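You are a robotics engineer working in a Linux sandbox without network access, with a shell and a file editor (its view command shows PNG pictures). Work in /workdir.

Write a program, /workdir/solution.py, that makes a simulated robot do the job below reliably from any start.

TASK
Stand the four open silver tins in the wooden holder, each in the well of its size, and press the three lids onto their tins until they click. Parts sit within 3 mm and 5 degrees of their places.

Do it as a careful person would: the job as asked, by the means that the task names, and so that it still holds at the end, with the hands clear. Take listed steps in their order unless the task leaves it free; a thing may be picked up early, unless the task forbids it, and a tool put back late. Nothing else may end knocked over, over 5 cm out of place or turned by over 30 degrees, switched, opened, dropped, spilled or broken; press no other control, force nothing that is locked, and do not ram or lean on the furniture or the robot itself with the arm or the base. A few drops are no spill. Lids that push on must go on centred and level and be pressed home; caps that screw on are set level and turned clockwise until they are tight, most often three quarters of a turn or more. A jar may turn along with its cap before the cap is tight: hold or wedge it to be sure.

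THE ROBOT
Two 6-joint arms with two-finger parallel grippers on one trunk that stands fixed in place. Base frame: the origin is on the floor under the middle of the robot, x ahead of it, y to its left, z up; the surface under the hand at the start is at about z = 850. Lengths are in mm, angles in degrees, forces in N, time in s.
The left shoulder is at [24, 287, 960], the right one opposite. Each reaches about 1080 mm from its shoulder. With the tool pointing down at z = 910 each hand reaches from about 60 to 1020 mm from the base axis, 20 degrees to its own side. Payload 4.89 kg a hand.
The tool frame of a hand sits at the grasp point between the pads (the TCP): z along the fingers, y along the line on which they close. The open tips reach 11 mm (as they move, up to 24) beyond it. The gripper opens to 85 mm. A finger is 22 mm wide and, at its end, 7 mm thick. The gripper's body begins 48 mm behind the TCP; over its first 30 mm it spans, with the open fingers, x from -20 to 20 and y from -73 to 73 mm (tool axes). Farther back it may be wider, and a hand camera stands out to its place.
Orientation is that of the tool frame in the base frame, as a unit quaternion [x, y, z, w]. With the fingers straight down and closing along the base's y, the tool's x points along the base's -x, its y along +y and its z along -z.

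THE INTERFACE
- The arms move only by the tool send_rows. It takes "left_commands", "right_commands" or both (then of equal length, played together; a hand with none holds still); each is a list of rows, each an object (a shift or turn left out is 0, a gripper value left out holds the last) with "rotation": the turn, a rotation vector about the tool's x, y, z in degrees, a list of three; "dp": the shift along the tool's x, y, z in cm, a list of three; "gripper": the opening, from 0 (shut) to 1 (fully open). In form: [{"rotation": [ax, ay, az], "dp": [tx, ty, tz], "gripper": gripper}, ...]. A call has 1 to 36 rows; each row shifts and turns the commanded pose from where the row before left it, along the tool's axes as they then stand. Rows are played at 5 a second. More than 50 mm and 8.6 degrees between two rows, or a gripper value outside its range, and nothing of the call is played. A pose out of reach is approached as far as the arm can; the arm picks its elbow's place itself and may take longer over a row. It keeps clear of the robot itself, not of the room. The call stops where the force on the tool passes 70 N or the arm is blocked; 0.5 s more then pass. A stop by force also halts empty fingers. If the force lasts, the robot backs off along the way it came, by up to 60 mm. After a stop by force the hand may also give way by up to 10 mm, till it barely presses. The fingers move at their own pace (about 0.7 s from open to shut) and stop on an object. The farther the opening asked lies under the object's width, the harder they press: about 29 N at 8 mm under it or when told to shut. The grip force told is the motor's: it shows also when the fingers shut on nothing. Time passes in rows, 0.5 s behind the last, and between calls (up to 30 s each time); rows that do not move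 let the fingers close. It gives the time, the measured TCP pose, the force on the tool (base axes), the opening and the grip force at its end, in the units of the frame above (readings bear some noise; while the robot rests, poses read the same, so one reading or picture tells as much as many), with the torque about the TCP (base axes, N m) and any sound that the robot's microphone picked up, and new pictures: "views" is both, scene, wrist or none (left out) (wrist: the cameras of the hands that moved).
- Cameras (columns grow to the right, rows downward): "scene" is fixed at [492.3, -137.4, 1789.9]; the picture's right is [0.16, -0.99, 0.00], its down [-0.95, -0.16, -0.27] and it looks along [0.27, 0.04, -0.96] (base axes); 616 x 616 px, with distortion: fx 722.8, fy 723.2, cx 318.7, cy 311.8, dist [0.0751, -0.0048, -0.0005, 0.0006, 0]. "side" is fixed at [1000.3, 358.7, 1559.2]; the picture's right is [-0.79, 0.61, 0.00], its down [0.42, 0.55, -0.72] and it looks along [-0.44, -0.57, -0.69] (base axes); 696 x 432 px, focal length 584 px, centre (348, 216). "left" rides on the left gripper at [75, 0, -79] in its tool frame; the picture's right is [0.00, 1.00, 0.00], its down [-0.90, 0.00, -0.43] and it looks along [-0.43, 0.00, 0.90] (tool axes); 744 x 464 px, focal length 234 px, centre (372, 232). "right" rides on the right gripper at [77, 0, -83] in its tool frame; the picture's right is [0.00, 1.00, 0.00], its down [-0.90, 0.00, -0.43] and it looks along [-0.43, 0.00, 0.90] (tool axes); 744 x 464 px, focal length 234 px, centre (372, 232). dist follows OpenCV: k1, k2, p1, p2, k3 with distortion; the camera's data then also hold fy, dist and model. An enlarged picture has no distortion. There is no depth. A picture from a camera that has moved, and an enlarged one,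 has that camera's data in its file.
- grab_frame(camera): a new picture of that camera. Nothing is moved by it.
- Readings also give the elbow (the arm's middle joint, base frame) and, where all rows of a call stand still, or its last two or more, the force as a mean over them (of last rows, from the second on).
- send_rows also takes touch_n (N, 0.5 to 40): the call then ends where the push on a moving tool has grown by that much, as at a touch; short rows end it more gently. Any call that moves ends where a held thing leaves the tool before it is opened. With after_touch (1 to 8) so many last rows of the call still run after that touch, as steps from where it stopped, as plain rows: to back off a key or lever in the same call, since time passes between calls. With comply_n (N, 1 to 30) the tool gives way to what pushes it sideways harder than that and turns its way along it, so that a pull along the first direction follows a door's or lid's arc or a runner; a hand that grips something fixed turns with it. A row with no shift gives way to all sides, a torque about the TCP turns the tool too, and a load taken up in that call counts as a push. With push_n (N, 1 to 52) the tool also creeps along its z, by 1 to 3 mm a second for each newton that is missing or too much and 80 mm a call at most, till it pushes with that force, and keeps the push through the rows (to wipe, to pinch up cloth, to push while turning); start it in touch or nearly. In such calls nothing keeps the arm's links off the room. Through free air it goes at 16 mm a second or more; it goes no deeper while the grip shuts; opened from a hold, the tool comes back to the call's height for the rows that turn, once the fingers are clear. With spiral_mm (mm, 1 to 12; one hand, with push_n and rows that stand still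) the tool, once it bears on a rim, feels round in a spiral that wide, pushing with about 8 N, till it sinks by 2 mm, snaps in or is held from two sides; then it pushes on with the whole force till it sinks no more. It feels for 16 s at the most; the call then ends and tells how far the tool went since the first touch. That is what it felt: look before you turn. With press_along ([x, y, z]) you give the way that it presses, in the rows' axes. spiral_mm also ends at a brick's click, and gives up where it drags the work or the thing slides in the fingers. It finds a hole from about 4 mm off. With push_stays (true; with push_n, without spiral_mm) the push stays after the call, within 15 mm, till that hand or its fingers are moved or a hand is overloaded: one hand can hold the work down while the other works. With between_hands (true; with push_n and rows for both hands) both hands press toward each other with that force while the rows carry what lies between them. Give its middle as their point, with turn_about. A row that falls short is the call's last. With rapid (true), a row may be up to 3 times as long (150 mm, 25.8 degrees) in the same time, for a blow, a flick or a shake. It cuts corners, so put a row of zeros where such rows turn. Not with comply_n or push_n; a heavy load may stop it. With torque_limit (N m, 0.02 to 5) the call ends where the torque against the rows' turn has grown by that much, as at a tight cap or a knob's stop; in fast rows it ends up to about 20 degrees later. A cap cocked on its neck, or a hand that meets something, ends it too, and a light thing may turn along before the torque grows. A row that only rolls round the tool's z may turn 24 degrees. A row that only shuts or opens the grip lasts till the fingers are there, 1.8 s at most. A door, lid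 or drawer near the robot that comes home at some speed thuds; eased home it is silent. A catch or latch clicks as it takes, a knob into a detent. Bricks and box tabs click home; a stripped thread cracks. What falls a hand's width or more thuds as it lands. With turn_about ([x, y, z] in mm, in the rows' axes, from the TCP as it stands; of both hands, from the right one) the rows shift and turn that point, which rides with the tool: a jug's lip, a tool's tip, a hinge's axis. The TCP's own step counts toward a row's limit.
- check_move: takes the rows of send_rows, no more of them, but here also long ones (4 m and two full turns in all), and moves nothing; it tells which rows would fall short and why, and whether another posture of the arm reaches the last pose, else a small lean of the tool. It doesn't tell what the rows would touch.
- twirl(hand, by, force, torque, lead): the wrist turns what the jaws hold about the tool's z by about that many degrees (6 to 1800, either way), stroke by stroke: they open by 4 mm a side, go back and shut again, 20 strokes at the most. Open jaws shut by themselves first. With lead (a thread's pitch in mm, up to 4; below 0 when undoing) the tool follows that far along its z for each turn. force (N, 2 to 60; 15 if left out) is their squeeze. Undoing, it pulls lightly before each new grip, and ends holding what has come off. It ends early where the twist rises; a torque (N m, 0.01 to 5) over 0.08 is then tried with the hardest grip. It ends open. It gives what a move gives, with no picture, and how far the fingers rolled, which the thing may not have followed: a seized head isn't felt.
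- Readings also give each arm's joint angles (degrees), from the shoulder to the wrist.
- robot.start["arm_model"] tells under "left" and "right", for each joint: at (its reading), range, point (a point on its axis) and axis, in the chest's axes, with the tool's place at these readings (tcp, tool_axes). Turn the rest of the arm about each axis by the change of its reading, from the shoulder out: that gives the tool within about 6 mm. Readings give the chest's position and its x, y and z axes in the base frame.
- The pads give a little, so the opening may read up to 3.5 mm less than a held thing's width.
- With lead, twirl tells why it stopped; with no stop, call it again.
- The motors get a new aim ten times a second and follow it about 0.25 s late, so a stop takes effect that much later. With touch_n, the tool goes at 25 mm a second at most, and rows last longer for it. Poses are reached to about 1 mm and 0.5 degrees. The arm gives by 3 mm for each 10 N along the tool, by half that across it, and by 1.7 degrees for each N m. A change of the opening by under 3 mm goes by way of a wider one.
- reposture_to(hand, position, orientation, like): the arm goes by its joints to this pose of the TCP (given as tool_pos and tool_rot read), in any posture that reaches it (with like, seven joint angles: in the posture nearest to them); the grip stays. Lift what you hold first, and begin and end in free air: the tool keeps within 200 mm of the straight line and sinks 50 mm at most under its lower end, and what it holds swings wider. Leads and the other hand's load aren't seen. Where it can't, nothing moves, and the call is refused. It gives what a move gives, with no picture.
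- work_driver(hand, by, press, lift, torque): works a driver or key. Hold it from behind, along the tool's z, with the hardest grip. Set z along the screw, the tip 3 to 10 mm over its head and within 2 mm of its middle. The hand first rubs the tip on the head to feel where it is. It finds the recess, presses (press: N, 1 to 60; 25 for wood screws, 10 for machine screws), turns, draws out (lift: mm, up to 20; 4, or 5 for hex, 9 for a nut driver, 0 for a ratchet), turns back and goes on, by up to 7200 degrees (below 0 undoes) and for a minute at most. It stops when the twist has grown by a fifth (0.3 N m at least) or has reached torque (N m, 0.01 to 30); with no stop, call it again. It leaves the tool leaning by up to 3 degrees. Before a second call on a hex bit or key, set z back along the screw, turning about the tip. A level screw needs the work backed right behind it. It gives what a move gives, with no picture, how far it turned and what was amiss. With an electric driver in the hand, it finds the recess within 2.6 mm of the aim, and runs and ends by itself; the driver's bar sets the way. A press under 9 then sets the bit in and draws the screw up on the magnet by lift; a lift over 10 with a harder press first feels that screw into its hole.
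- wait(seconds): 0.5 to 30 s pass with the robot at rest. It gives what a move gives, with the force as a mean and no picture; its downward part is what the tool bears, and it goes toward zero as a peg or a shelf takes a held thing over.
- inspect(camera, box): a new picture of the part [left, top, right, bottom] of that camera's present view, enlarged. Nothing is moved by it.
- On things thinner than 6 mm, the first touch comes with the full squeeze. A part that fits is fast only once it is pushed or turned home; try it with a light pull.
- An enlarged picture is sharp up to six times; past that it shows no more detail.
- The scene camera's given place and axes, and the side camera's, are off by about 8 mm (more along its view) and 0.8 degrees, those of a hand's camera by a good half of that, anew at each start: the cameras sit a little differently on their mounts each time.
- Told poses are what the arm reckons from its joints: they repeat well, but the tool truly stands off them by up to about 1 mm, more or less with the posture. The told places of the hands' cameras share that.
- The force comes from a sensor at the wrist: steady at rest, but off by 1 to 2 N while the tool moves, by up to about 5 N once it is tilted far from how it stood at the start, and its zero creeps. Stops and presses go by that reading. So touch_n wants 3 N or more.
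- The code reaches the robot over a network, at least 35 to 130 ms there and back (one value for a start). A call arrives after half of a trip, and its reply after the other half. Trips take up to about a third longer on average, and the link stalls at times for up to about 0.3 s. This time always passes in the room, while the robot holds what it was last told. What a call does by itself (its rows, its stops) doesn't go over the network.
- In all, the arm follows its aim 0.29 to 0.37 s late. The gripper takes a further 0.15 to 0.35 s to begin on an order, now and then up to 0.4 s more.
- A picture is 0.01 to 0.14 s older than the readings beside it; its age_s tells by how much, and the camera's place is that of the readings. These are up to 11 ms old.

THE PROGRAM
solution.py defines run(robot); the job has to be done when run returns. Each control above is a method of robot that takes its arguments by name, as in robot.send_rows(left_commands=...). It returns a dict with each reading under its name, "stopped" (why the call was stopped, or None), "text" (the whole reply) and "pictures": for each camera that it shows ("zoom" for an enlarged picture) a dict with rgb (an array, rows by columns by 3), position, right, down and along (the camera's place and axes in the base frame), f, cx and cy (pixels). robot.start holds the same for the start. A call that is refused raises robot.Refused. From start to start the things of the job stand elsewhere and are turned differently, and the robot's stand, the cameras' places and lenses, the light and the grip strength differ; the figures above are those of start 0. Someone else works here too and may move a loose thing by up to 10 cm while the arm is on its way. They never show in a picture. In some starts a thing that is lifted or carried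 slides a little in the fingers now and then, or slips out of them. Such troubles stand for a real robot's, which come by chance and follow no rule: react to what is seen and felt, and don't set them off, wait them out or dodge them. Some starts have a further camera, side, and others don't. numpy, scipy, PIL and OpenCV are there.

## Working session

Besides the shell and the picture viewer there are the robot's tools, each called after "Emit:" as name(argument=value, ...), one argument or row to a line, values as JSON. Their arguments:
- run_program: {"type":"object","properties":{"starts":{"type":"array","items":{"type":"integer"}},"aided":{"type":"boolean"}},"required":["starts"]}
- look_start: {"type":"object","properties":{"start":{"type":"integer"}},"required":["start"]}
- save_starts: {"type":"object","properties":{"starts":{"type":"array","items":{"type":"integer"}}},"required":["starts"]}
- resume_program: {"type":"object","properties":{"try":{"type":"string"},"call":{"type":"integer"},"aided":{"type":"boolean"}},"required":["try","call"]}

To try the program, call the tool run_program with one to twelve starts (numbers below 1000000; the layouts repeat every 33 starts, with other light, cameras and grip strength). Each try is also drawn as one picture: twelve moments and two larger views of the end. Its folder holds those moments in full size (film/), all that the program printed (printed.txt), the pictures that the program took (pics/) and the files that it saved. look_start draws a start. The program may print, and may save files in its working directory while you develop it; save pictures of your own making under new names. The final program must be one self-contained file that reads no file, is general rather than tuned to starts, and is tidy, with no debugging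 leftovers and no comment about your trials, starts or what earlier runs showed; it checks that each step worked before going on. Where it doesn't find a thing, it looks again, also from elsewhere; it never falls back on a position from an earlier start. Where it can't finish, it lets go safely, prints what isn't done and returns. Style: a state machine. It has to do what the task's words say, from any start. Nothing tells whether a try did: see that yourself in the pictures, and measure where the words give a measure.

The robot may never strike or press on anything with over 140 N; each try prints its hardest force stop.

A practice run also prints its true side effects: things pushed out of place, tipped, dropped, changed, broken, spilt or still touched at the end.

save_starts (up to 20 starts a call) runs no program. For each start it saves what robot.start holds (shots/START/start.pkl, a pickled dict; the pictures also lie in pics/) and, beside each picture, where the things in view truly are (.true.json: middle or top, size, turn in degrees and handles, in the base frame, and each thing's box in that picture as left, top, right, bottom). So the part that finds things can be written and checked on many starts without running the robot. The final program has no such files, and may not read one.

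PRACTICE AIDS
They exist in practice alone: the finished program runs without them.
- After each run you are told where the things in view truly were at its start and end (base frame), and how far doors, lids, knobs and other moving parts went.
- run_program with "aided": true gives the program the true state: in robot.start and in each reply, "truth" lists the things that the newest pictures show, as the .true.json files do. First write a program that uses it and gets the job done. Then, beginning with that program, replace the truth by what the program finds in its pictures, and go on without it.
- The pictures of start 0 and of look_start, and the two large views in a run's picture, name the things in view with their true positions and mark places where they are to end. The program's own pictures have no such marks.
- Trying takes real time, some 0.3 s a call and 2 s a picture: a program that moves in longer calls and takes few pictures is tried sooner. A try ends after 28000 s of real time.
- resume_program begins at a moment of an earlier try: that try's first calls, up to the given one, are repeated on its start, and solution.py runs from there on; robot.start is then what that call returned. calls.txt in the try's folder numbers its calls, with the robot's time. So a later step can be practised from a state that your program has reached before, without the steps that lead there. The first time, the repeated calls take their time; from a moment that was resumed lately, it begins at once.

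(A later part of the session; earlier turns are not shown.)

```bash
cd /workdir; cat src/c_arm.py; cat src/d_plan.py
```

```text
# ---------------------------------------------------------------------------------------------
# The arms
# ---------------------------------------------------------------------------------------------

FULL_OPENING = 85.0
PAD_HALF = 11.0
ARM_SPAN, WRIST_OFFSET, WRIST_LINK, HAND_LENGTH = 806.0, 127.0, 100.0, 242.0
CAMERA_AT = np.array([76.7, 0.0, -83.0])
CAMERA_AXES = np.array([[0.0, 1.0, 0.0], [-0.9031, 0.0, -0.4295], [-0.4295, 0.0, 0.9031]]).T

# Edges of one fully open finger in the tool frame: two ends, and the direction off the finger.
FINGER_EDGES = np.array([[[9.3, 44.0, 10.1], [9.3, 48.5, 10.1], [0, 0, 1]],
                         [[-11.6, 43.2, 5.0], [-11.6, 43.2, -22.0], [0, -1, 0]],
                         [[6.0, 43.2, 11.75], [-6.0, 43.2, 11.75], [0, -1, 0]],
                         [[11.0, 49.56, 6.5], [11.0, 49.56, 2.0], [0, 1, 0]]])


class Setback(Exception):
    """A step didn't go as planned."""


@dataclass(frozen=True)
class Pose:
    """A hand's pose. At yaw 0 the camera is on the robot's side; a positive lean points the fingers away from it."""
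    position: np.ndarray
    yaw: float = 0.0
    lean: float = 0.0

    @cached_property
    def rotation(self):
        return turn(UP, self.yaw) @ turn([0, 1, 0], -self.lean) @ np.diag([-1.0, 1.0, -1.0])

    def place(self, points):
        return self.position + points @ self.rotation.T

    def shifted(self, shift):
        return replace(self, position=self.position + shift)

    def raised(self, height):
        return self.shifted(UP * height)

    def toward(self, other, share):
        return Pose(self.position + (other.position - self.position) * share,
                    self.yaw + (other.yaw - self.yaw) * share, self.lean + (other.lean - self.lean) * share)

    def bringing(self, point, target):
        """The pose, turned like this one, that has a point of the tool frame at the target."""
        return replace(self, position=target - self.rotation @ point)


def tip_depth(opening):
    """How far the fingertips reach beyond the TCP."""
    return float(np.interp(opening, [0, 15, 28, 36, 45, 57, 70, 85], [24.1, 24.6, 24.1, 23.2, 22, 19.8, 16.4, 11]))


def finger_blocks(opening, tip):
    """Pads, their backings and the linkages, as blocks of points in the tool frame."""
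    for side in (1, -1):
        inner = side * opening / 2
        yield lattice(np.linspace(-PAD_HALF, PAD_HALF, 5), inner + side * np.array([0, 3.5, 7]), [tip, tip - 35])
        yield lattice([-9, 0, 9], inner + side * np.array([7, 14]), [tip - 8, tip - 20, tip - 35])
        yield lattice([-20, 0, 20], inner + side * np.array([5, 18, 31]), [tip - 35, -48])


def hand_points(opening, tip):
    """Points on the outside of the whole hand, in the tool frame."""
    body = lattice([-20, 0, 20], np.linspace(-60, 60, 9), [-48, -65])
    wrist = lattice([-42, 0, 42], np.linspace(-45, 45, 7), [-80, -110, -140])
    camera = CAMERA_AT + lattice([-24, -8, 8, 24], [-24, 0, 24], [4, -26]) @ CAMERA_AXES.T
    return np.vstack([*finger_blocks(opening, tip), body, wrist, camera])


def fingertip_pixels(grey):
    """The ends of the two dark fingers that reach up into the picture from its sides."""
    dark = cv2.morphologyEx((grey < 0.62 * np.median(grey[:150])).astype(np.uint8), cv2.MORPH_OPEN, np.ones((9, 9)))
    labels, (height, width), tips = cv2.connectedComponents(dark)[1], grey.shape, []
    for columns in (np.arange(width // 3), width - 1 - np.arange(width // 3)):
        at_border = np.bincount(labels[height // 3:height * 3 // 4, columns[:width // 8]].ravel(), minlength=2)
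        finger = labels[:, columns] == 1 + at_border[1:].argmax()
        wide = np.flatnonzero(finger.sum(1) > 20)
        if not len(wide):
            raise Setback("the fingers don't show in the picture")
        tips.append([columns[finger[wide[0]:wide[0] + 3].any(0)].mean(), wide[0]])
    return np.array(tips)


def calibrate_camera(picture):
    """The camera's true place and axes in the tool frame, from a picture of the open fingers."""
    view = View(picture, CAMERA_AT, CAMERA_AXES)
    grey = np.exp(view.light) - 8.0
    edges = np.concatenate([FINGER_EDGES * [1, -1, 1], FINGER_EDGES])
    tips = fingertip_pixels(grey)

    def mount(change):
        view.origin = CAMERA_AT + change[:3]
        view.axes = CAMERA_AXES @ Rotation.from_rotvec(np.radians(change[3:])).as_matrix()

    def tip_misses(shift):
        mount(np.append(shift, np.zeros(3)))
        return (view.pixels(edges[[0, 4], :2].mean(1)) - tips).ravel()

    def edge_misses(change, traces):
        mount(change)
        misses = [change[3:] / 0.45]
        for (first, last), trace in zip(view.pixels(edges[:, :2]), traces):
            misses.append((trace - first) @ unit((last - first)[::-1] * [1, -1]) / 0.6)
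        return np.concatenate(misses)

    change = np.append(least_squares(tip_misses, np.zeros(3)).x, np.zeros(3))
    for span in (2.5, 1.2):
        mount(change)
        traces = []
        for first, last, outward in edges:
            found, _, good = view.edges(-grey, np.linspace(first, last, 16), np.tile(outward, (16, 1)), span, 10.0)
            traces.append(view.pixels(found[good]))
        fit = least_squares(edge_misses, change, args=(traces,), loss="soft_l1")
        change = fit.x
    if len(fit.fun) < 70 or np.median(np.abs(fit.fun)) > 1.5 or np.linalg.norm(change[:3]) > 35:
        raise Setback("the fingers' edges don't fit")
    mount(change)
    return view.origin, view.axes, float(np.median(view.tint[:150]))


class Arm:
    """One arm with its hand and camera. Moves are reckoned from the measured pose."""

    def __init__(self, robot, name):
        self.robot, self.name = robot, name
        self.side = 1 if name == "left" else -1
        self.base = np.add(robot.start["chest position"], robot.start["arm_model"][name]["point"][0])
        self.lens = robot.start["pictures"][name]
        self.camera_at, self.camera_axes, self.table_tint = CAMERA_AT, CAMERA_AXES, None
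        self.held = None            # the part in the fingers, in the tool frame
        self.clicked = False
        self.read(robot.start)

    def read(self, reply):
        self.position = np.array(reply[f"{self.name}_tool_pos"], float)
        self.rotation = Rotation.from_quat(reply[f"{self.name}_tool_rot"]).as_matrix()
        self.width = float(reply[f"{self.name}_width"])
        self.clicked |= "snap" in str(reply.get("heard"))

    @property
    def pose(self):
        yaw, fingers = wrap(bearing(self.rotation[:, 1]) - 90), self.rotation[:, 2]
        return Pose(self.position, yaw, math.degrees(math.atan2(fingers @ heading(yaw), -fingers[2])))

    @property
    def load(self):
        return self.held.moved(self.rotation, self.position)

    def above(self, pose):
        return self.position[2] - pose.position[2]

    def azimuth(self, point):
        """The direction in which the arm stretches when its wrist is over a point."""
        span = max(flat_distance(point, self.base), WRIST_OFFSET)
        return bearing(point - self.base) + self.side * math.degrees(math.asin(WRIST_OFFSET / span))

    def stretch(self, pose):
        """How far a pose puts the wrist's first joint from the shoulder."""
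        wrist = pose.place(-UP * HAND_LENGTH)
        azimuth = self.azimuth(wrist)
        joint = wrist - WRIST_LINK * unit(np.cross(pose.rotation[:, 2], heading(azimuth + 90))) - self.base
        return math.hypot(joint @ heading(azimuth), joint[2])

    def reaches(self, pose):
        twist = pose.yaw - self.azimuth(pose.place(-UP * HAND_LENGTH))
        return 250 < self.stretch(pose) < ARM_SPAN and abs(twist) < 150

    def send(self, rows, **settings):
        """Play rows; returns whether they were stopped early."""
        reply = self.robot.send_rows(**{f"{self.name}_commands": rows}, **settings)
        self.read(reply)
        if self.held and self.width < 2 * self.held.kind.radius - 5:
            self.held = None
            raise Setback("it slipped out of the fingers")
        return bool(reply["stopped"])

    def rows_to(self, target, step):
        start, position, rotation, rows = self.pose, self.position, self.rotation, []
        swing = math.hypot(target.yaw - start.yaw, target.lean - start.lean)
        count = min(34, math.ceil(max(np.linalg.norm(target.position - position) / step, swing / 7.5, 1)))
        for k in range(count):
            pose = start.toward(target, (k + 1) / count)
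            rows.append({"dp": (rotation.T @ (pose.position - position) / 10).tolist(),
                         "rotation": np.degrees(Rotation.from_matrix(rotation.T @ pose.rotation).as_rotvec()).tolist()})
            position, rotation = pose.position, pose.rotation
        return rows

    def move(self, target, step=45.0, opening=None):
        rows = self.rows_to(target, step) + [{"dp": [0, 0, 0]}] * 2
        if opening is not None:
            rows[0]["gripper"] = min(1.0, opening / FULL_OPENING)
        self.send(rows)
        askew = math.degrees(Rotation.from_matrix(self.rotation.T @ target.rotation).magnitude())
        if np.linalg.norm(self.position - target.position) > 12 or askew > 6:
            raise Setback(f"the {self.name} arm didn't get where it was sent")

    def lift(self, height, step=15.0):
        """Go straight up, as far as the arm can."""
        self.send(self.rows_to(self.pose.raised(height), step) + [{"dp": [0, 0, 0]}] * 2)

    def feel(self, target, step, force=4.0):
        """Move slowly, and stop at a touch; returns whether there was one."""
        return self.send(self.rows_to(target, step) + [{"dp": [0, 0, 0]}], touch_n=force)

    def work_in(self):
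        """Feel round for the opening below, and push the held part down into it."""
        self.send([{"dp": [0, 0, 0]}] * 3, push_n=8, spiral_mm=4, press_along=(self.rotation.T @ -UP).tolist())

    def grip(self, opening):
        self.held = None
        self.send([{"gripper": min(1.0, opening / FULL_OPENING)}] * 2)

    def take(self, part, grasp):
        """From above the grasp, feel down to it and shut the fingers on the part."""
        self.move(grasp.raised(2 * part.half_height + 8), step=15)
        self.feel(grasp, step=3)
        if self.above(grasp) > 2.0:
            raise Setback("the fingers met something on the way down")
        self.grip(0)
        if abs(self.width + 0.8 - 2 * part.kind.radius) > 2.0:
            raise Setback(f"the fingers hold something {self.width:.0f} mm wide")
        self.held = part.moved(self.rotation.T, -self.rotation.T @ self.position)
        self.held.centre[1] = 0.0

    def picture(self, point, half_width):
        """An enlarged picture around a point of the tool frame; the half width is in pixels."""
        size = np.array(self.lens["rgb"].shape[1::-1])
        local = (point - self.camera_at) @ self.camera_axes
        half = np.clip(half_width, size[0] / 12, size[0] / 2) * size / size[0]
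        middle = np.clip(size / 2 + self.lens["f"] * local[:2] / local[2], half, size - half)
        box = np.round([*(middle - half), *(middle + half)]).astype(int).tolist()
        return self.robot.inspect(camera=self.name, box=box)["pictures"]["zoom"]

    def calibrate(self):
        self.camera_at, self.camera_axes, self.table_tint = calibrate_camera(self.picture(-8 * UP, 150))

    def look(self, target, extent):
        """A view that shows this far to each side of the target, with the fingers blanked."""
        point = self.rotation.T @ (target - self.position)
        picture = self.picture(point, self.lens["f"] * extent / np.linalg.norm(point - self.camera_at))
        view = View(picture, self.position + self.rotation @ self.camera_at, self.rotation @ self.camera_axes,
                    self.table_tint)
        for block in finger_blocks(self.width, tip_depth(self.width) + 0.5):
            view.hide(self.position + (block * [1.1, 1.0, 1.0]) @ self.rotation.T)
        return view

    def rim_patterns(self, shifts, tilts):
        """Picture the held part. For each tilt and shift that it may have undergone in the fingers,
        give the pattern of edges across where its rim would then be."""
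        held, patterns = self.held, []
        view = self.look(self.load.top, held.kind.radius + 25)
        layer = 4 * view.tint if held.kind.is_lid else view.light
        radii = held.kind.radius + np.linspace(-4.5, 0.5, 15)
        band = held.top - held.centre + circle(held.axis, 60)[:, None] * radii[None, :, None]
        for tilt in tilts:
            points = held.centre + np.array(shifts)[:, None, None] + band @ turn([0, 1, 0], tilt).T
            slopes = np.diff(view.sample(layer, self.position + points @ self.rotation.T), axis=-1)
            patterns.append(np.tanh(np.nan_to_num(slopes) / 0.15).reshape(len(shifts), -1))
        return unit(np.array(patterns) + 1e-9)


# ---------------------------------------------------------------------------------------------
# What is known of the table, and planning on it
# ---------------------------------------------------------------------------------------------

UNKNOWN_MISFIT = 12.0       # a sighting that fits worse than this isn't taken for a part
TRAVEL_Z = BOWL_Z + 8.0     # nothing travels lower than this
HOVER = 45.0
FREE_TABLE = np.array([560.0, 0.0, TABLE_Z])
YAWS = np.arange(-110.0, 111.0, 10.0)


@dataclass
class Sighting:
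    """Something silver, and the parts that it could be. It has none if it isn't a level disc."""
    place: np.ndarray
    options: list = field(default_factory=list)
    views: list = field(default_factory=list)
    tipped_misfits: dict = field(default_factory=dict)

    def misfit_tipped(self, kind):
        if kind not in self.tipped_misfits:
            self.tipped_misfits[kind] = fit_tipped(self.views, kind, self.place).misfit if self.views else math.inf
        return self.tipped_misfits[kind]

    def as_kind(self, kind):
        return min((part for part in self.options if part.kind == kind), key=lambda part: part.misfit, default=None)


class Obstacles:
    """A height map, widened by several margins."""
    WEIGHTS = {2: 30.0, 4: 6.0, 8: 2.0, 14: 0.5}

    def __init__(self, heights):
        self.heights = heights.astype(np.float32)
        self.widened = {margin: cv2.dilate(self.heights, disc_kernel(int(2 * margin / WORK_AREA.step) + 1))
                        for margin in self.WEIGHTS}

    def crowding(self, points):
        """A cost for coming near to things; infinite for running deep into one."""
        cells = WORK_AREA.cells(points)
        if (self.heights[cells] - points[:, 2]).max() > 11:
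            return math.inf
        return sum(weight * math.sqrt(np.clip(self.widened[margin][cells] + 1 - points[:, 2], 0, 4).sum() / 8)
                   for margin, weight in self.WEIGHTS.items())

    def shortfall(self, points):
        """How much higher the points have to be to travel safely."""
        return float((np.maximum(self.widened[14][WORK_AREA.cells(points)] + 10, TRAVEL_Z) - points[:, 2]).max())

    def free_spot(self):
        room = cv2.distanceTransform((self.heights <= TABLE_Z).astype(np.uint8), cv2.DIST_L2, 5) * WORK_AREA.step
        points = WORK_AREA.points(TABLE_Z)
        worth = np.minimum(room, 100) - 0.3 * np.linalg.norm(points - FREE_TABLE, axis=-1)
        worth[points[..., 0] < FREE_TABLE[0] - 50] = -np.inf
        return points[np.unravel_index(worth.argmax(), worth.shape)]


class Scene:
    def __init__(self):
        self.holder, self.bowls, self.sightings = None, [], []
        self.ground = np.full(WORK_AREA.shape, np.nan)

    def update(self, views):
        """Replace what was known of the area that a pair of views shows."""
        def in_sight(place):
            return all(view.sees(place + circle(UP, 8) * 32).all() for view in views)

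        self.holder = find_holder(views) or self.holder
        discs, others = silver_things(*views)
        fresh = [Sighting(disc.centre, list(level_parts(views, disc, self.holder)), views) for disc in discs]
        fresh += [Sighting(place, [], views) for place in others]
        kept = [old for old in self.sightings if not in_sight(old.place)]
        self.sightings = kept + [new for new in fresh if all(flat_distance(new.place, old.place) > 15 for old in kept)]
        bowls = find_bowls(views)
        self.bowls = bowls + [old for old in self.bowls if all(flat_distance(old, new) > 110 for new in bowls)]
        heights = ground_heights(views, [self.body(sighting) for sighting in self.sightings])
        self.ground = np.where(np.isnan(heights), self.ground, heights)

    @staticmethod
    def body(sighting):
        guess = Part(TINS["small"], sighting.place)
        return min(sighting.options, key=lambda part: part.misfit, default=guess)

    def note(self, part):
        self.forget(part.centre)
        self.sightings.append(Sighting(part.centre, [replace(part, misfit=0.0)]))

    def forget(self, place):
        self.sightings = [old for old in self.sightings if flat_distance(old.place, place) > 20]

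    def parts(self):
        """The likeliest way to share out the sightings among the tins and lids."""
        table = [[sighting.as_kind(kind) for sighting in self.sightings] for kind in KINDS]
        costs = np.array([[min(part.misfit if part else math.inf, UNKNOWN_MISFIT) for part in row] for row in table])
        return {KINDS[k]: table[k][s] for k, s in zip(*linear_sum_assignment(costs)) if costs[k, s] < UNKNOWN_MISFIT}

    def leads(self, kind):
        """The places where a part may be: where it was recognised, then where it may lie tipped."""
        parts = self.parts()
        if kind in parts:
            yield parts[kind].centre
        unexplained = [sighting for sighting in self.sightings
                       if all(flat_distance(sighting.place, part.centre) > 12 for part in parts.values())]
        for sighting in sorted(unexplained, key=lambda sighting: sighting.misfit_tipped(kind)):
            if sighting.misfit_tipped(kind) < TIPPED_MISFIT:
                yield sighting.place

    def obstacles(self, without=None):
        """Everything that is known to stand about, but for the thing at one place. What hasn't been seen is tall."""
        gap, nearest = distance_transform_edt(np.isnan(self.ground), return_indices=True)
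        heights = np.where(gap * WORK_AREA.step < 45, self.ground[tuple(nearest)], BOWL_Z)
        bodies = [bowl + circle(UP, 24) * (BOWL_RADIUS + 3) for bowl in self.bowls]
        bodies += [self.holder.corners()] if self.holder else []
        bodies += [self.body(sighting).outline() for sighting in self.sightings
                   if without is None or flat_distance(sighting.place, without) > 15]
        for body in bodies:
            heights = np.where(WORK_AREA.mask(body), np.maximum(heights, body[:, 2].max()), heights)
        return Obstacles(np.nan_to_num(heights, nan=BOWL_Z))


class Route(Enum):
    TO_GOAL = auto()
    TO_TABLE = auto()       # turned on the way, or brought where it is easier to take
    TO_OTHER_HAND = auto()  # turned over in the air


@dataclass
class Plan:
    """How to take a part, where to bring it, and how to let go of it."""
    arm: Arm
    grasp: Pose
    release: Pose
    opening: float
    route: Route
    cost: float


def choose_hold(kind, tilt, stands):
    """Where the part's middle is to lie in the tool frame, and how long the pads' contact with it is then.

    The tilt is that of its axis against the fingers. Each stand is a lean of the hand with the height of the
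    part's middle above the ground there, which the pads' corners have to clear."""
    middles = lattice(np.arange(-8, 8.5), [0], np.arange(-10, 12, 0.5))
    for lean, height in stands:
        up = Pose(UP, 0, lean).rotation.T @ UP
        middles = middles[height - middles @ up - PAD_HALF * abs(up[0]) >= 2.0]
    if not len(middles):
        return None, 0.0
    axis = np.array([math.sin(math.radians(tilt)), 0, -math.cos(math.radians(tilt))])
    line = middles[:, None] + np.linspace(-0.5, 0.5, 31)[:, None] * kind.height * axis
    contact = np.clip(np.minimum(PAD_HALF - np.abs(line[..., 0]), -line[..., 2]) / 4, 0, 1).mean(1) * kind.height
    best = (np.minimum(contact, 14) - 0.1 * np.abs(middles[:, 0]) + 0.05 * middles[:, 2]).argmax()
    return middles[best] + UP * tip_depth(2 * kind.radius), float(contact[best])


def best_pose(arm, hold, centre, yaws, lean, hand, obstacles):
    """The yaw with the most room at which the arm can have its hold at this centre, with its cost."""
    choices = [(math.inf, None)]
    for yaw in yaws:
        pose = Pose(centre, yaw, lean).bringing(hold, centre)
        if arm.reaches(pose) and arm.reaches(pose.raised(HOVER)):
            choices.append((obstacles.crowding(pose.place(hand)) + 0.015 * abs(yaw - arm.azimuth(centre)), pose))
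    return min(choices, key=lambda choice: choice[0])


def ways_to_move(part, is_on_free_table):
    """The ways to move a part: the route, its tilt in the hand's plane before and after, the hand's leans
    and yaws when taking it, and a cost."""
    if part.is_level:
        tilt, slight = (0.0 if part.axis[2] > 0 else 180.0), np.arange(0, 25, 2)
        route, leans = (Route.TO_OTHER_HAND, [-50]) if tilt else (Route.TO_GOAL, slight)
        yield route, tilt, tilt, leans, YAWS, 0.0
        if not is_on_free_table:
            yield Route.TO_TABLE, tilt, tilt, slight, YAWS, 35.0
        return
    for tilt, yaw in (part.tilt, wrap(bearing(part.axis) + 180)), (-part.tilt, bearing(part.axis)):
        for end, cost in (max(0.0, part.tilt - 90), 0.0), (90.0, 40.0), (180.0, 30.0):
            swing = tilt - math.copysign(end, tilt)
            leans = np.arange(max(-50, swing - 50), min(42, swing + 42) + 1, 6)
            if abs(yaw) <= 125 and not 15 < end < 90:
                yield Route.TO_TABLE, tilt, tilt - swing, leans, [yaw], cost


def plan_move(arms, part, goal, obstacles):
    """The best plan that brings a part to its goal or, failing that, into a better state for that."""
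    kind, spot, plans = part.kind, obstacles.free_spot(), []
    opening = 2 * kind.radius + (10 if part.is_level else 16)
    hand = hand_points(opening, tip_depth(2 * kind.radius))
    in_well = abs(part.centre[2] - part.half_height - WELL_FLOOR_Z) < 1
    above_ground = part.centre[2] - HOLDER_Z if in_well else part.half_height
    for route, tilt, end_tilt, leans, yaws, cost in ways_to_move(part, flat_distance(part.centre, spot) < 70):
        resting, swing = Part(kind, spot, turn([0, 1, 0], end_tilt) @ UP).half_height, tilt - end_tilt
        end, above_end = (goal, goal[2] - HOLDER_Z) if route is Route.TO_GOAL else (spot + UP * resting, resting)
        for lean in leans:
            hold, contact = choose_hold(kind, tilt - lean, [(lean, above_ground), (lean - swing, above_end)])
            leaning = (lean ** 2 + (lean - swing) ** 2) / (60 if part.is_level and lean > 0 else 600)
            for arm in arms if contact > 2.0 else []:
                grasp_cost, grasp = best_pose(arm, hold, part.centre, yaws, lean, hand, obstacles)
                release_cost, release = best_pose(arm, hold, end, YAWS, lean - swing, hand, obstacles)
                total = cost + grasp_cost + release_cost + leaning + max(0, 5 - contact)
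                if total < math.inf:
                    plans.append(Plan(arm, grasp, release, opening, route, total))
    return min(plans, key=lambda plan: plan.cost, default=None)


def poses_along(corners):
    return [a.toward(b, share) for a, b in zip(corners, corners[1:]) for share in np.linspace(0.01, 0.99, 40)]


def way_to(arm, target):
    """The corners of a way to a pose, bent toward the shoulder as far as the arm's reach requires."""
    start, middle = arm.pose, arm.pose.toward(target, 0.5)
    inward = -heading(arm.azimuth(middle.position))
    ways = [[start, target]] + [[start, middle.shifted(inward * bend), target] for bend in (100, 200, 300)]
    enough = max(ARM_SPAN, arm.stretch(start), arm.stretch(target)) + 2
    return min(ways, key=lambda way: max(enough, *map(arm.stretch, poses_along(way))))


def vantage(arm, target, point, swing=0.0):
    """The most upright pose that has a point of the tool frame at the target; None if the arm reaches none."""
    yaw = float(np.clip(arm.azimuth(target), -35, 35)) + swing
    poses = (Pose(target, yaw, lean).bringing(np.array(point), target) for lean in range(0, 40, 2))
    return next(filter(arm.reaches, poses), None)
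```

```bash
cd /workdir; cat src/e_job.py; cat src/dev.py; cat build.sh
```

```text
# ---------------------------------------------------------------------------------------------
# The job
# ---------------------------------------------------------------------------------------------

SURVEY_PLACES = [(790, -190), (790, 130), (560, 0)]
SEARCH_PLACES = SURVEY_PLACES + [(640, -330), (640, 330), (900, -280), (900, 0), (900, 280)]
MOST_TRIES = 10             # for each part
MOST_SETBACKS = 40          # in all
STUCK = 4.5                 # a part that stays this far above its place hasn't found the opening


class State(Enum):
    CALIBRATE = auto()
    SURVEY = auto()
    CHOOSE = auto()
    LOCATE = auto()
    STUDY = auto()
    SEARCH = auto()
    PICK = auto()
    TURN_OVER = auto()
    SET_DOWN = auto()
    SEAT = auto()
    CAP = auto()
    PRESS = auto()
    VERIFY = auto()
    INSPECT = auto()
    RECOVER = auto()
    FINISH = auto()
    DONE = auto()


class Job:
    """The state machine: each state is the method of its name, and returns the next state."""

    def __init__(self, robot):
        self.robot = robot
        self.arms = [Arm(robot, "right"), Arm(robot, "left")]
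        self.arm = self.arms[0]             # the one at work; the other is parked
        self.scene = Scene()
        self.done, self.tries = set(), Counter()
        self.kind = self.part = self.plan = None
        self.last_seen = dict.fromkeys(KINDS, FREE_TABLE)
        self.visited, self.unsearched = [], []      # places, in this try to find the part
        self.rim_pattern = None             # of the held part, as it looked when it was taken

    def run(self):
        state, setbacks = State.CALIBRATE, 0
        while state is not State.DONE:
            try:
                state = getattr(self, state.name.lower())()
            except (Setback, ValueError, self.robot.Refused) as setback:
                print(f"{state.name.lower()} ({self.kind or 'setting up'}): {setback}")
                setbacks += 1
                state = {MOST_SETBACKS: State.FINISH, MOST_SETBACKS + 1: State.DONE}.get(setbacks, State.RECOVER)
        undone = ", ".join(str(kind) for kind in KINDS if kind not in self.done)
        print(f"Not in place: {undone}." if undone else "All four tins stand in their wells, and the lids are on.")

    # States ----------------------------------------------------------------------------------

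    def calibrate(self):
        for arm in self.arms:
            for y in (250, 130, 370, 190):
                arm.move(Pose(np.array([440.0, arm.side * y, TABLE_Z + 120])), opening=FULL_OPENING)
                with suppress(Setback):
                    arm.calibrate()
                    break
            arm.move(self.parking(arm))
        if any(arm.table_tint is None for arm in self.arms):
            print("A hand camera can't be calibrated.")
            return State.FINISH
        return State.SURVEY

    def survey(self):
        """Look over the table, and on till the holder has been seen."""
        earlier = self.scene.holder
        for count, place in enumerate(SEARCH_PLACES):
            if count < len(SURVEY_PLACES) or self.scene.holder is earlier:
                self.scan(np.array([*place, BOARD_Z]), 240)
        if self.scene.holder is earlier:
            print("The holder can't be found.")
            return State.FINISH
        return State.CHOOSE

    def choose(self):
        """All tins come before the lids; a part that gave trouble waits till the others had their turn."""
        waiting = [kind for kind in KINDS if kind not in self.done and self.tries[kind] < MOST_TRIES
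                   and (not kind.is_lid or TINS[kind.size] in self.done)]
        if not waiting:
            return State.INSPECT
        self.kind = min(waiting, key=lambda kind: (kind.is_lid, self.tries[kind] // 3))
        self.visited, self.unsearched = [], [self.last_seen[self.kind][:2], *SEARCH_PLACES]
        self.tries[self.kind] += 1
        return State.LOCATE

    def locate(self):
        """Take a fresh, near look at the next place where the part may be."""
        place = next((lead for lead in self.scene.leads(self.kind)
                      if all(flat_distance(lead, old) > 20 for old in self.visited)), None)
        if place is None:
            return State.SEARCH
        self.visited.append(place)
        self.scan(place, 140)
        self.part = self.scene.parts().get(self.kind)
        if self.part and flat_distance(self.part.centre, place) < 40:
            return State.VERIFY if self.is_home(self.part) else State.PICK
        near = [lead for lead in self.scene.leads(self.kind) if flat_distance(lead, place) < 25]
        self.visited += near[:1]
        return State.STUDY if near else State.LOCATE

    def study(self):
        """Look from several sides at the place just visited, where a part seems to lie tipped."""
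        place, views = self.visited[-1], []
        for pose in filter(None, (vantage(self.arm, place, 85 * UP, swing) for swing in (-65, 0, 65))):
            self.travel(pose, opening=FULL_OPENING)
            views.append(self.arm.look(place, 75))
        missing = set(KINDS) - self.done - set(self.scene.parts()) - {self.kind}
        self.part = study_part(views, self.kind, missing, place)
        if self.part:
            self.scene.note(self.part)
        return State.PICK if self.part and self.part.kind == self.kind else State.LOCATE

    def search(self):
        if not self.unsearched:
            self.tries[self.kind] += MOST_TRIES // 2
            raise Setback("it can't be found")
        self.scan(np.array([*self.unsearched.pop(0), BOARD_Z]), 220)
        return State.LOCATE

    def pick(self):
        part, kind = self.part, self.kind
        self.last_seen[kind] = part.centre
        self.plan = plan = plan_move(self.arms, part, self.goal(), self.scene.obstacles(without=part.centre))
        if not plan:
            raise Setback("no hand can get at it")
        arm, grasp = self.use(plan.arm), plan.grasp
        self.travel(grasp.raised(HOVER), opening=plan.opening)
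        if part.is_level:
            seen = self.find_again(part, arm.look(part.centre + UP * part.half_height, kind.radius + 35))
            if seen.opens_upward != part.opens_upward:
                self.part = seen
                self.tries[kind] += 1
                return State.PICK if self.tries[kind] < MOST_TRIES else State.CHOOSE
            grasp, part = grasp.shifted(seen.centre - part.centre), seen
        arm.take(part, grasp)
        self.scene.forget(part.centre)
        if plan.route is not Route.TO_GOAL:
            return State.SET_DOWN if plan.route is Route.TO_TABLE else State.TURN_OVER
        self.rim_pattern = arm.rim_patterns([np.zeros(3)], [0.0])[0, 0]
        return State.CAP if kind.is_lid else State.SEAT

    def turn_over(self):
        """Swing the held part upright in the air, where the other hand takes it from above."""
        giver, taker = sorted(self.arms, key=lambda arm: arm is not self.arm)
        meeting = FREE_TABLE + [0, 150 * taker.side, 350]       # nearer to the giver, its wrist can't bend so far
        aside = Pose(meeting + [60, 300 * giver.side, -20], 38.0 * taker.side)
        grasp = Pose(meeting, -52.0 * taker.side).bringing(UP * (tip_depth(giver.width) - 3), meeting)
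        self.travel(aside)
        try:
            giver.move(replace(aside, lean=self.plan.grasp.lean + 180).bringing(giver.held.centre, meeting), step=30)
            taker.lift(HOVER - taker.above(grasp), step=45)
            taker.move(grasp.raised(HOVER), opening=giver.width + 16)
            part = pinpoint(giver.load, taker.look(meeting, self.kind.radius + 35)) or giver.load
            taker.take(part, grasp.shifted(part.centre - meeting))
            giver.grip(giver.width + 12)
            self.arm, self.plan.release = taker, replace(grasp, yaw=0.0)
        finally:
            if not taker.held:
                taker.grip(taker.width + 12)
            taker.lift(HOVER)
            giver.move(aside, step=30)
            idle = taker if self.arm is giver else giver
            idle.move(self.parking(idle))
        return State.SET_DOWN

    def set_down(self):
        """Put the held part on the free table, turned as planned, to take it anew from there."""
        arm, release = self.arm, self.plan.release
        load = arm.held.moved(release.rotation, release.position)
        release = release.bringing(arm.held.centre, self.scene.obstacles().free_spot() + UP * load.half_height)
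        self.travel(release.raised(HOVER))
        arm.move(release.raised(10), step=15)
        if not arm.feel(release.raised(-14), step=1.5):
            raise Setback("the table isn't felt")
        self.let_go()
        return State.SURVEY if self.plan.route is Route.TO_GOAL else State.CHOOSE

    def seat(self):
        arm, kind = self.arm, self.kind
        self.travel(self.plan.release.raised(HOVER))
        self.check_grip()
        view = arm.look(self.scene.holder.centre, 190)
        view.hide(arm.load.outline(2.0))
        holder = fit_holder([view], self.scene.holder, (6.0, 2.5))
        if not holder:
            raise Setback("the holder isn't where it was")
        self.scene.holder = holder
        if self.insert(self.goal(), 8) > STUCK:
            raise Setback("it doesn't go into its well")
        self.let_go()
        return State.VERIFY

    def cap(self):
        arm, tin = self.arm, TINS[self.kind.size]
        self.travel(self.plan.release.raised(HOVER))
        self.check_grip()
        view = arm.look(self.goal(), tin.radius + 35)
        view.hide(arm.load.outline(1.0))
        below = self.find_again(Part(tin, self.goal(tin)), view)
        if self.insert(below.centre + self.goal() - self.goal(tin), 14) > STUCK and not arm.clicked:
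            raise Setback("it doesn't go onto its tin")
        self.let_go()
        return State.VERIFY

    def press(self):
        """Press the middle of a lid that is on its tin with the shut fingertips."""
        arm, over_lid = self.arm, self.part.top + UP * HOVER
        hover = vantage(arm, over_lid, [PAD_HALF, 0, tip_depth(0)])     # leaning, they press with their near edge
        if hover and not hover.lean:
            hover = hover.bringing(UP * tip_depth(0), over_lid)
        self.travel(hover, opening=0)
        pose = hover.raised(-HOVER)
        arm.move(pose.raised(8), step=15)
        arm.feel(pose.raised(-24), step=1, force=30)
        proud = arm.above(pose)
        arm.lift(HOVER)
        if abs(proud) > (3.0 if arm.clicked else 1.5):
            raise Setback("it isn't pressed home")
        self.done.add(self.kind)
        return State.CHOOSE

    def verify(self):
        """See that the part stands level at its goal."""
        goal = Part(self.kind, self.goal())
        self.travel(vantage(self.arm, goal.top, 70 * UP), opening=FULL_OPENING)
        self.part = self.find_again(goal, self.arm.look(goal.top, self.kind.radius + 35))
        self.scene.note(self.part)
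        if not self.is_home(self.part):
            raise Setback("it isn't at its place")
        if self.kind.is_lid:
            return State.PRESS
        self.done.add(self.kind)
        return State.CHOOSE

    def inspect(self):
        """A last look at the holder; whatever is no longer in its place is taken up again."""
        self.scan(self.scene.holder.centre, 130)
        parts = self.scene.parts()
        uppermost = [kind for kind in self.done if kind.is_lid or LIDS.get(kind.size) not in self.done]
        astray = {kind for kind in uppermost if kind not in parts or not self.is_home(parts[kind])}
        self.done -= astray
        return State.CHOOSE if astray else State.FINISH

    def recover(self):
        """Get clear after a setback; put down what is held, or else look where the part has got to."""
        arm = self.arm
        if not self.scene.holder:
            return State.CALIBRATE
        if arm.held:
            arm.lift(20, step=10)
            self.plan.release = replace(self.plan.release, yaw=0.0)
            return State.SET_DOWN
        self.rise(opening=max(arm.width + 8, 20))
        self.scan(np.array([*arm.pose.place(UP * 20)[:2], BOARD_Z]), 200)
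        return State.CHOOSE

    def finish(self):
        if self.arm.held:
            self.arm.feel(self.arm.pose.raised(TABLE_Z - self.arm.load.centre[2]), step=3)
            self.let_go()
        self.rise()
        self.arm.move(self.parking(self.arm))
        return State.DONE

    # Helpers ---------------------------------------------------------------------------------

    def goal(self, kind=None):
        """Where a part's middle is to end."""
        kind = kind or self.kind
        top = WELL_FLOOR_Z + TINS[kind.size].height + (LID_RISE if kind.is_lid else 0.0)
        return np.array([*self.scene.holder.well(kind.size)[:2], top - kind.height / 2])

    def is_home(self, part):
        miss = part.centre - self.goal(part.kind)
        return part.tilt < 5 and np.linalg.norm(miss[:2]) < 4.5 and abs(miss[2]) < 3

    @staticmethod
    def parking(arm):
        return Pose(np.array([420.0, arm.side * 430.0, TABLE_Z + 250]))

    def nearest_arm(self, place):
        return min(self.arms, key=lambda arm: flat_distance(arm.base, place) - (60 if arm is self.arm else 0))

    def use(self, arm):
        if arm is not self.arm:
            self.travel(self.parking(self.arm))
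            self.arm = arm
        return arm

    def travel(self, target, opening=None):
        """Go to a pose, high enough over everything on the way."""
        if not target:
            raise Setback("the place is out of reach")
        arm, way, obstacles = self.arm, way_to(self.arm, target), self.scene.obstacles()
        width = max(arm.width, opening or 0)
        body = hand_points(width, tip_depth(min(arm.width, FULL_OPENING if opening is None else opening)))
        body = np.vstack([body, arm.held.outline()]) if arm.held else body
        level = max(pose.position[2] + obstacles.shortfall(pose.place(body)) for pose in poses_along(way))
        step = 30 if arm.held else 45
        if level > arm.position[2] + 1:
            arm.lift(level - arm.position[2], step=20)
        for corner in way[1:]:
            if corner is not target or level > target.position[2] + 3:
                arm.move(corner.raised(max(0.0, level - corner.position[2])), step, opening)
        arm.move(target, step, opening)

    def rise(self, opening=None):
        if self.arm.position[2] < TRAVEL_Z + 15:
            if opening:
                self.arm.grip(opening)
            self.arm.lift(HOVER)

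    def let_go(self):
        part = self.arm.load
        self.last_seen[part.kind] = part.centre
        self.scene.note(part)
        self.arm.grip(self.arm.width + 9)
        self.arm.lift(HOVER)

    def scan(self, place, distance):
        """Look at a place from two sides, and bring the scene up to date there."""
        arm, views = self.use(self.nearest_arm(place)), []
        for sideways in (-42, 42):
            self.travel(vantage(arm, place, [0, sideways, distance]), opening=FULL_OPENING)
            views.append(arm.look(place, 0.9 * (distance + 100)))
        self.scene.update(views)
        self.last_seen.update({kind: part.centre for kind, part in self.scene.parts().items()})

    @staticmethod
    def find_again(part, view):
        seen = pinpoint(part, view)
        if not seen:
            raise Setback(f"the {part.kind} isn't where it was expected")
        return seen

    def check_grip(self):
        """See whether the part has slid in the fingers since it was taken, and follow it if so."""
        steps, tilts = np.arange(-8, 8.5, 0.5), np.array([0.0, -6.0, 6.0, -12.0, 12.0])
        shifts = lattice(steps, [0], steps)
        likeness = self.arm.rim_patterns(shifts, tilts) @ self.rim_pattern
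        doubts = np.linalg.norm(shifts @ self.arm.rotation.T * [0.035, 0.035, 0.012], axis=1)     # it mostly sinks
        likeness -= doubts + 0.012 * np.abs(tilts)[:, None]
        tilt, shift = np.unravel_index(likeness.argmax(), likeness.shape)
        if tilts[tilt] or likeness.max() < 0.25:
            raise Setback("it has turned in the fingers")
        self.arm.held.centre += shifts[shift]

    def insert(self, centre, force):
        """Lower the held part till its middle is at this centre; returns by how much it stays above."""
        arm = self.arm
        home, arm.clicked = self.plan.release.bringing(arm.held.centre, centre), False
        arm.move(home.raised(16), step=15)
        arm.move(home.raised(12), step=2)
        arm.feel(home.raised(-4), step=1)
        if arm.above(home) > STUCK:         # a firmer push lets it slide in over the rounded edge
            arm.feel(arm.pose.raised(-12), step=1, force=9)
        if arm.above(home) > STUCK:
            arm.work_in()
        needs_push = arm.above(home) > 0.5 or (self.kind.is_lid and not arm.clicked)
        if needs_push and arm.above(home) < STUCK:
            arm.feel(arm.pose.raised(-10), step=1, force=force)
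        return arm.above(home)


def run(robot):
    Job(robot).run()


# ---- development logger
import pickle as _pk, traceback as _tb
np.set_printoptions(precision=1, suppress=True, linewidth=200)
_LOG=[]; _J=[None]; _TR={}
def _wrap_state(name):
    f=getattr(Job,name)
    def g(self):
        _J[0]=self; self._state=name
        print(f'== {name} {self.kind} t={getattr(self.robot,"_t",0)} n={getattr(self.robot,"_n",0)}')
        return f(self)
    setattr(Job,name,g)
for _s in State:
    if _s is not State.DONE: _wrap_state(_s.name.lower())
_look=Arm.look
def _look2(self,target,extent):
    v=_look(self,target,extent); pic=self._pic
    _LOG.append(dict(state=_J[0]._state,kind=str(_J[0].kind),hand=self.name,jpg=cv2.imencode('.png',pic['rgb'])[1],f=pic['f'],cx=pic['cx'],cy=pic['cy'],origin=v.origin,axes=v.axes,tint=self.table_tint,position=self.position,rotation=self.rotation,width=self.width,target=target,extent=extent,truth=dict(_TR),held=self.held and (self.held.centre,self.held.axis)))
    print('   look',len(_LOG)-1,self.name,self.position)
    return v
Arm.look=_look2
_picture=Arm.picture
def _picture2(self,*a):
    self._pic=_picture(self,*a); return self._pic
Arm.picture=_picture2
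_cal=Arm.calibrate
def _cal2(self):
    try: _cal(self); print('   cal',self.name,self.camera_at-CAMERA_AT,np.degrees(Rotation.from_matrix(CAMERA_AXES.T@self.camera_axes).as_rotvec()).round(2).tolist(),round(self.table_tint,2))
    except Setback as e: print('   cal failed',e); raise
    finally:
        pic=self._pic; _LOG.append(dict(state='cal',kind='',hand=self.name,jpg=cv2.imencode('.png',pic['rgb'])[1],f=pic['f'],cx=pic['cx'],cy=pic['cy']))
Arm.calibrate=_cal2
_fd=fit_disc
_tk=Arm.take
def _tk2(self,part,grasp):
    if part.centre[2]>1000: print('   handover',part.centre,'tilt %.1f'%part.tilt)
    _tk(self,part,grasp)
Arm.take=_tk2
def fit_disc(views,centre,radius,spans,*a,**k):
    d=_fd(views,centre,radius,spans,*a,**k)
    if len(views)==1: print('   disc',d and (d.centre-centre,'r %.2f/%.2f sh %.2f'%(d.radius,radius,d.share),d.centre))
    return d
_fh=fit_holder
def fit_holder(views,holder,spans):
    h=_fh(views,holder,spans); print('   holder',h and (h.centre,round(h.yaw,2))); return h
_pm=plan_move
def plan_move(arms,part,goal,obs):
    p=_pm(arms,part,goal,obs); print('   plan',part.centre,'tilt %.0f brg %.0f'%(part.tilt,bearing(part.axis)),p and (p.arm.name,p.grasp.position,round(float(p.grasp.yaw)),round(float(p.grasp.lean)),p.release.position,round(float(p.release.yaw)),round(float(p.release.lean)),p.route.name,round(float(p.cost),1))); return p
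_up=Scene.update
def _up2(self,views):
    _up(self,views); print('   scene',[(str(k),p.centre.round().astype(int).tolist(),round(p.tilt),round(float(p.misfit),1)) for k,p in self.parts().items()],'n',len(self.sightings),'bowls',[b[:2].tolist() for b in self.bowls])
Scene.update=_up2
_wt=way_to
def way_to(arm,target):
    w=_wt(arm,target)
    if len(w)>2: print('   bent way',[(p.position,round(float(p.yaw)),round(float(p.lean))) for p in w])
    return w
_sp=study_part
def study_part(views,wanted,kinds,place):
    p=_sp(views,wanted,kinds,place); print('   study',place,p and (str(p.kind),p.centre,round(p.tilt),round(bearing(p.axis)),round(float(p.misfit),2))); return p
_rp=Arm.rim_patterns
def _rp2(self,shifts,tilts):
    p=_rp(self,shifts,tilts)
    if len(tilts)>1:
        c=p@_J[0].rim_pattern; print('   grip','zero %.2f'%c[0,len(shifts)//2],[(t,round(float(x.max()),2),shifts[x.argmax()][::2].tolist()) for t,x in zip(tilts.tolist(),c)][:3])
    return p
Arm.rim_patterns=_rp2
_START={'arm_model': {'left': {'point': [[60.0, 420.0, 0.0]]}, 'right': {'point': [[60.0, -420.0, 0.0]]}}, 'chest position': [0.0, 0.0, 960.0]}
class _Robot:
    def __init__(s,r):
        if 'arm_model' not in r.start or 'right' not in r.start.get('pictures',{}) or 'left' not in r.start['pictures']:
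            r.start.update(_START); r.start['pictures']={h:dict(rgb=np.zeros((464,744,3)),f=234.) for h in('left','right')}
        s._r=r; s._n=0; s._t=0; s.start=r.start; s.Refused=r.Refused; s._note(r.start)
    def _note(s,res):
        for t in res.get('truth') or []: _TR[t['name']]=t
        s._t=res.get('clock',s._t)
    def inspect(s,**k):
        s._n+=1; res=s._r.inspect(**k); s._note(res); return res
    def send_rows(s,**k):
        s._n+=1; res=s._r.send_rows(**k); s._note(res); h='left' if 'left_commands' in k else 'right'
        rows=k[h+'_commands']; ex={a:b for a,b in k.items() if not a.endswith('commands') and a!='press_along'}
        short=[(a,v) for a,v in res.items() if 'reach' in a or 'short' in a]
        if short: print('SHORT call',s._n,res[h+'_tool_pos'],str(short)[30:])
        if ex or res['stopped'] or res.get('heard') or 'dp' not in rows[0]:
            print('   call',s._n,h,ex,res[h+'_tool_pos'],'F',res[h+'_ft_force'],'w',res[h+'_width'],res.get('heard') or '',(res['stopped'] or '')[:60],[v for a,v in res.items() if 'went' in a])
        return res
_run=run
def run(robot):
    import io,contextlib,sys
    buf=io.StringIO(); r=_Robot(robot)
    try:
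        with contextlib.redirect_stdout(buf): _run(r)
    except Exception: buf.write(_tb.format_exc())
    finally:
        _pk.dump(_LOG,open('log.pkl','wb')); open('dev.txt','w').write(buf.getvalue())
        print('\n'.join(l[:160] for l in buf.getvalue().split('\n') if l and not l.startswith(('==','   ')))[-700:],'t',r._t)
#!/bin/bash
cd /workdir
cat src/[a-z]_*.py > solution.py
[ "$1" = dev ] && cat src/dev.py >> solution.py
[ -n "$2" ] && cat "$2" >> solution.py
python3 -c "import ast;ast.parse(open('solution.py').read())" && wc -l solution.py
```

```bash
cd /workdir; cat exp/t40.py; echo ------; cat exp/t41.py; echo ------; cat exp/studies.py; echo -----; cat exp/drop_all.py; echo ----; cat exp/flip_all.py; cat exp/ed.py; cat exp/ev.sh; ls /tmp/studies.pkl
```

```text
from studies import *
import time
S=pickle.load(open('/tmp/studies.pkl','rb'))
def depth_inside(part,points):
    off=points-part.centre; along=off@part.axis; radial=np.linalg.norm(off-along[...,None]*part.axis,axis=-1)
    return np.minimum(part.kind.radius-radial,part.kind.height/2-np.abs(along))
def fit_face(views,kind,place,others,n0=20000,seed=1):
    angles=np.linspace(0,2*np.pi,28,endpoint=False)[:,None]
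    def score(tops,axes,gap):
        a,b=square_to(axes); ring=np.cos(angles)*a[:,None]+np.sin(angles)*b[:,None]
        total=0
        for v in views:
            inner,outer=(tops[:,None]+ring*(kind.face_radius+s*gap) for s in(-1,1))
            ti,to=v.sample(v.tint,inner),v.sample(v.tint,outer)
            step=np.abs(v.sample(v.light,inner)-v.sample(v.light,outer))+2*np.maximum(0,ti-to)
            total=total+np.nan_to_num(np.tanh(step/(.12+.1*gap))*np.clip((ti-.05)/.12,0,1)).mean(1)
        body=(tops-axes*kind.height/2)[:,None]+ring*kind.radius*.9
        clash=sum(np.clip(depth_inside(o,body),0,3).mean(1) for o in others)+np.clip(TABLE_Z-body[...,2],0,3).mean(1)
        return total/len(views)-.5*clash
    r=np.random.default_rng(seed)
    tops=place+r.uniform(-1,1,(n0,3))*[24,24,16]+[0,0,2]; axes=unit(UP+r.normal(0,.45,(n0,3))*[1,1,0])
    for gap in (3,2.5,2,1.6,1.3,1.,.8,.7,.7):
        sc=score(tops,axes,gap); best=np.argsort(-sc)[:int(40*gap*gap)].repeat(10)
        tops=tops[best]+r.normal(0,.45*gap,(len(best),3)); axes=unit(axes[best]+r.normal(0,.5*gap/kind.radius,(len(best),3)))
    sc=score(tops,axes,.7); k=sc.argmax()
    return tops[k],axes[k],sc[k]
if __name__=='__main__':
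    ims=[]
    for n in map(int,sys.argv[1:]):
        x=S[n]; V=[view(l) for l in x['looks']]; kind=K[x['kind']]; t=time.time()
        P=placed(Holder(*x['H']),x['done']-{x['kind']})
        top,axis,sc=fit_face(V,kind,x['looks'][0]['target'],P); top2,axis2,sc2=fit_face(V,kind,x['looks'][0]['target'],P,seed=2)
        print(n,x['kind'],top.round(1),round(angle_between(axis,UP)),round(bearing(axis)),round(sc,2),'| again',round(np.linalg.norm(top-top2),1),round(angle_between(axis,axis2)),round(sc2,2),round(time.time()-t,1))
        k=len(V)-1; im=draw(pic(x['looks'][k])['rgb'],V[k],top+circle(axis,40)*kind.face_radius,r=2)
        ims.append(cv2.putText(im[:,100:644].copy(),f"{n} {x['kind']} {sc:.2f}",(5,30),0,1.1,(255,255,0),2))
    sheet(ims,6,scale=.45)
------
from t40 import *
from multiprocessing import Pool
cv2.setNumThreads(1)
def opn(views,top,axis,kind):
    insets, least_step = (np.linspace(2.5, 6, 8), 0.047) if kind.is_lid else (np.linspace(4, 12, 17), 0.064)
    points = top + circle(axis, 48)[:, None] * (kind.face_radius - insets)[None, :, None]
    p = np.concatenate([view.sample(view.light, points) for view in views]); smooth = np.vander(insets, 2)
    return math.log(np.nanpercentile(np.ptp(p - p @ smooth @ np.linalg.pinv(smooth), axis=1),70)/least_step)/.18
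def one(n):
    x=S[n]; V=[view(l) for l in x['looks']]; kind=K[x['kind']]; place=x['looks'][0]['target']
    P=placed(Holder(*x['H']),x['done']-{x['kind']})
    top,axis,sc=fit_face(V,kind,place,P); s=fit_tipped(V,kind,place)
    t2,a2,sc2=fit_face([view(l) for l in x['scan']],kind,place,P)
    return f"{n} {x['kind']} face {sc:.2f} {(top-axis*kind.height/2).round()} t{angle_between(axis,UP):.0f} b{bearing(axis):.0f} open {opn(V,top,axis,kind):.1f} | stereo {sc2:.2f} d{np.linalg.norm(top-t2):.0f} | silh {s.misfit:.2f} {s.centre.round()} t{s.tilt:.0f} b{bearing(s.axis):.0f}"
print('\n'.join(Pool().map(one,range(len(S)),1)).replace('  ',' ').replace('. ',' ').replace('.]',']'))
------
import sys,re; sys.path.insert(0,'exp')
import warnings; warnings.filterwarnings('ignore')
from dl import *
K={str(k):k for k in KINDS}
def history(run):
    """for each look: holder and the set of placed kinds"""
    H=None; done=set(); out={}; state=kind=None; failed=False
    for l in open(f'/workdir/runs/{run}/dev.txt'):
        if l.startswith('=='):
            if state=='verify' and not failed and 'tin' in kind or state=='press' and not failed: done=done|{kind}
            m=re.match(r'== (\w+) (.*) t=',l); state,kind=m.groups(); failed=False
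        elif l.startswith('   holder') and 'None' not in l:
            n=[float(x) for x in re.findall(r'-?\d+\.?\d*',l.replace('float64',''))]; H=Holder(np.array(n[:3]),n[3])
        elif l.startswith('   look'): out[int(l.split()[1])]=(H,done)
        elif l[0].isalpha() and not l.startswith('SHORT'): failed=True
    return out
def placed(H,done):
    P=[]
    for k in map(K.get,done):
        top=WELL_FLOOR_Z+TINS[k.size].height+(LID_RISE if k.is_lid else 0); P.append(Part(k,np.array([*H.well(k.size)[:2],top-k.height/2])))
    return P
if __name__=='__main__':
    import os; out=[]
    for r in [os.path.basename(p) for a in sys.argv[1:] for p in sorted(glob.glob('runs/'+a))]:
        L=load(r); h=history(r); i=0; prev=[]
        while i<len(L):
            j=i
            while j<len(L) and L[j]['state']=='study': j+=1
            if j>i:
                if not any(np.linalg.norm(L[i]['target']-p)<5 and k==L[i]['kind'] for p,k in prev):
                    out.append(dict(run=r,i=i,kind=L[i]['kind'],looks=L[i:j],scan=L[i-2:i],H=h[i][0],done=h[i][1])); prev.append((L[i]['target'],L[i]['kind']))
                i=j
            else: i+=1
    out=[{**x,'H':(x['H'].centre,x['H'].yaw)} for x in out]
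    pickle.dump(out,open('/tmp/studies.pkl','wb'))
    for n,x in enumerate(out): print(n,x['run'],x['i'],x['kind'],len(x['looks']),x['looks'][0]['target'].round(),(x['looks'][0]['target']-x['H'][0]).round()[:2],len(x['done']))
-----

_dropped=set(); _rng=[]
def _dropper(name):
    f=getattr(Job,name)
    def g(self):
        if self.kind in _dropped: return f(self)
        if not _rng: _rng.append(np.random.default_rng(int(abs(self.arms[0].camera_at[0])*1e4)))
        _dropped.add(self.kind); arm=self.arm; target=self.plan.release.raised(HOVER+_rng[0].uniform(0,15))
        arm.lift(target.position[2]-arm.position[2],step=20)
        rows=arm.rows_to(target,30)+[{'dp':[0,0,0]} for _ in range(2)]
        k=int(_rng[0].uniform(0.25,1)*(len(rows)-2)); rows[k]['gripper']=min(1,(arm.width+8)/85); arm.held=None
        arm.send(rows[:k+3]); print('   DROP',self.kind,arm.position)
        raise Setback('test drop')
    setattr(Job,name,g)
_dropper('seat'); _dropper('cap')
----


_flipped=set(); _wm=ways_to_move
def ways_to_move(part,free):
    if part.is_level and part.axis[2]>0 and part.kind not in _flipped:
        yield Route.TO_OTHER_HAND,0.,0.,[-50],YAWS,0.
        if not free: yield Route.TO_TABLE,0.,0.,np.arange(0,25,2),YAWS,35.
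    else: yield from _wm(part,free)
_to=Job.turn_over
def _to2(self):
    _flipped.add(self.kind); return _to(self)
Job.turn_over=_to2
def sub(name,old,new,count=1):
    p='/workdir/src/'+name; s=open(p).read()
    assert s.count(old)>=1,(name,old)
    assert count!=1 or s.count(old)==1,('many',name,old)
    open(p,'w').write(s.replace(old,new))
def between(name,start,end,new):
    p='/workdir/src/'+name; s=open(p).read()
    i=s.index(start); j=s.index(end,i+1) if end else len(s)
    open(p,'w').write(s[:i]+new+s[j:])
#!/bin/bash
# events with look numbers: ev.sh RUN
awk '/^   look/{n=$2} /^   DROP/{print n,$0} /^   plan/{print n,$0} /^   study/{print n,$0} /^[a-zA-Z]/{print n,$0} /^== (turn_over|press)/{print n,$0}' runs/$1/dev.txt | sed "s/np.float64//g; s/array//g; s/  */ /g; s/'//g; s/(\[/[/g; s/\])/]/g" | grep -v "test drop" | cut -c1-${2:-170}
/tmp/studies.pkl
```

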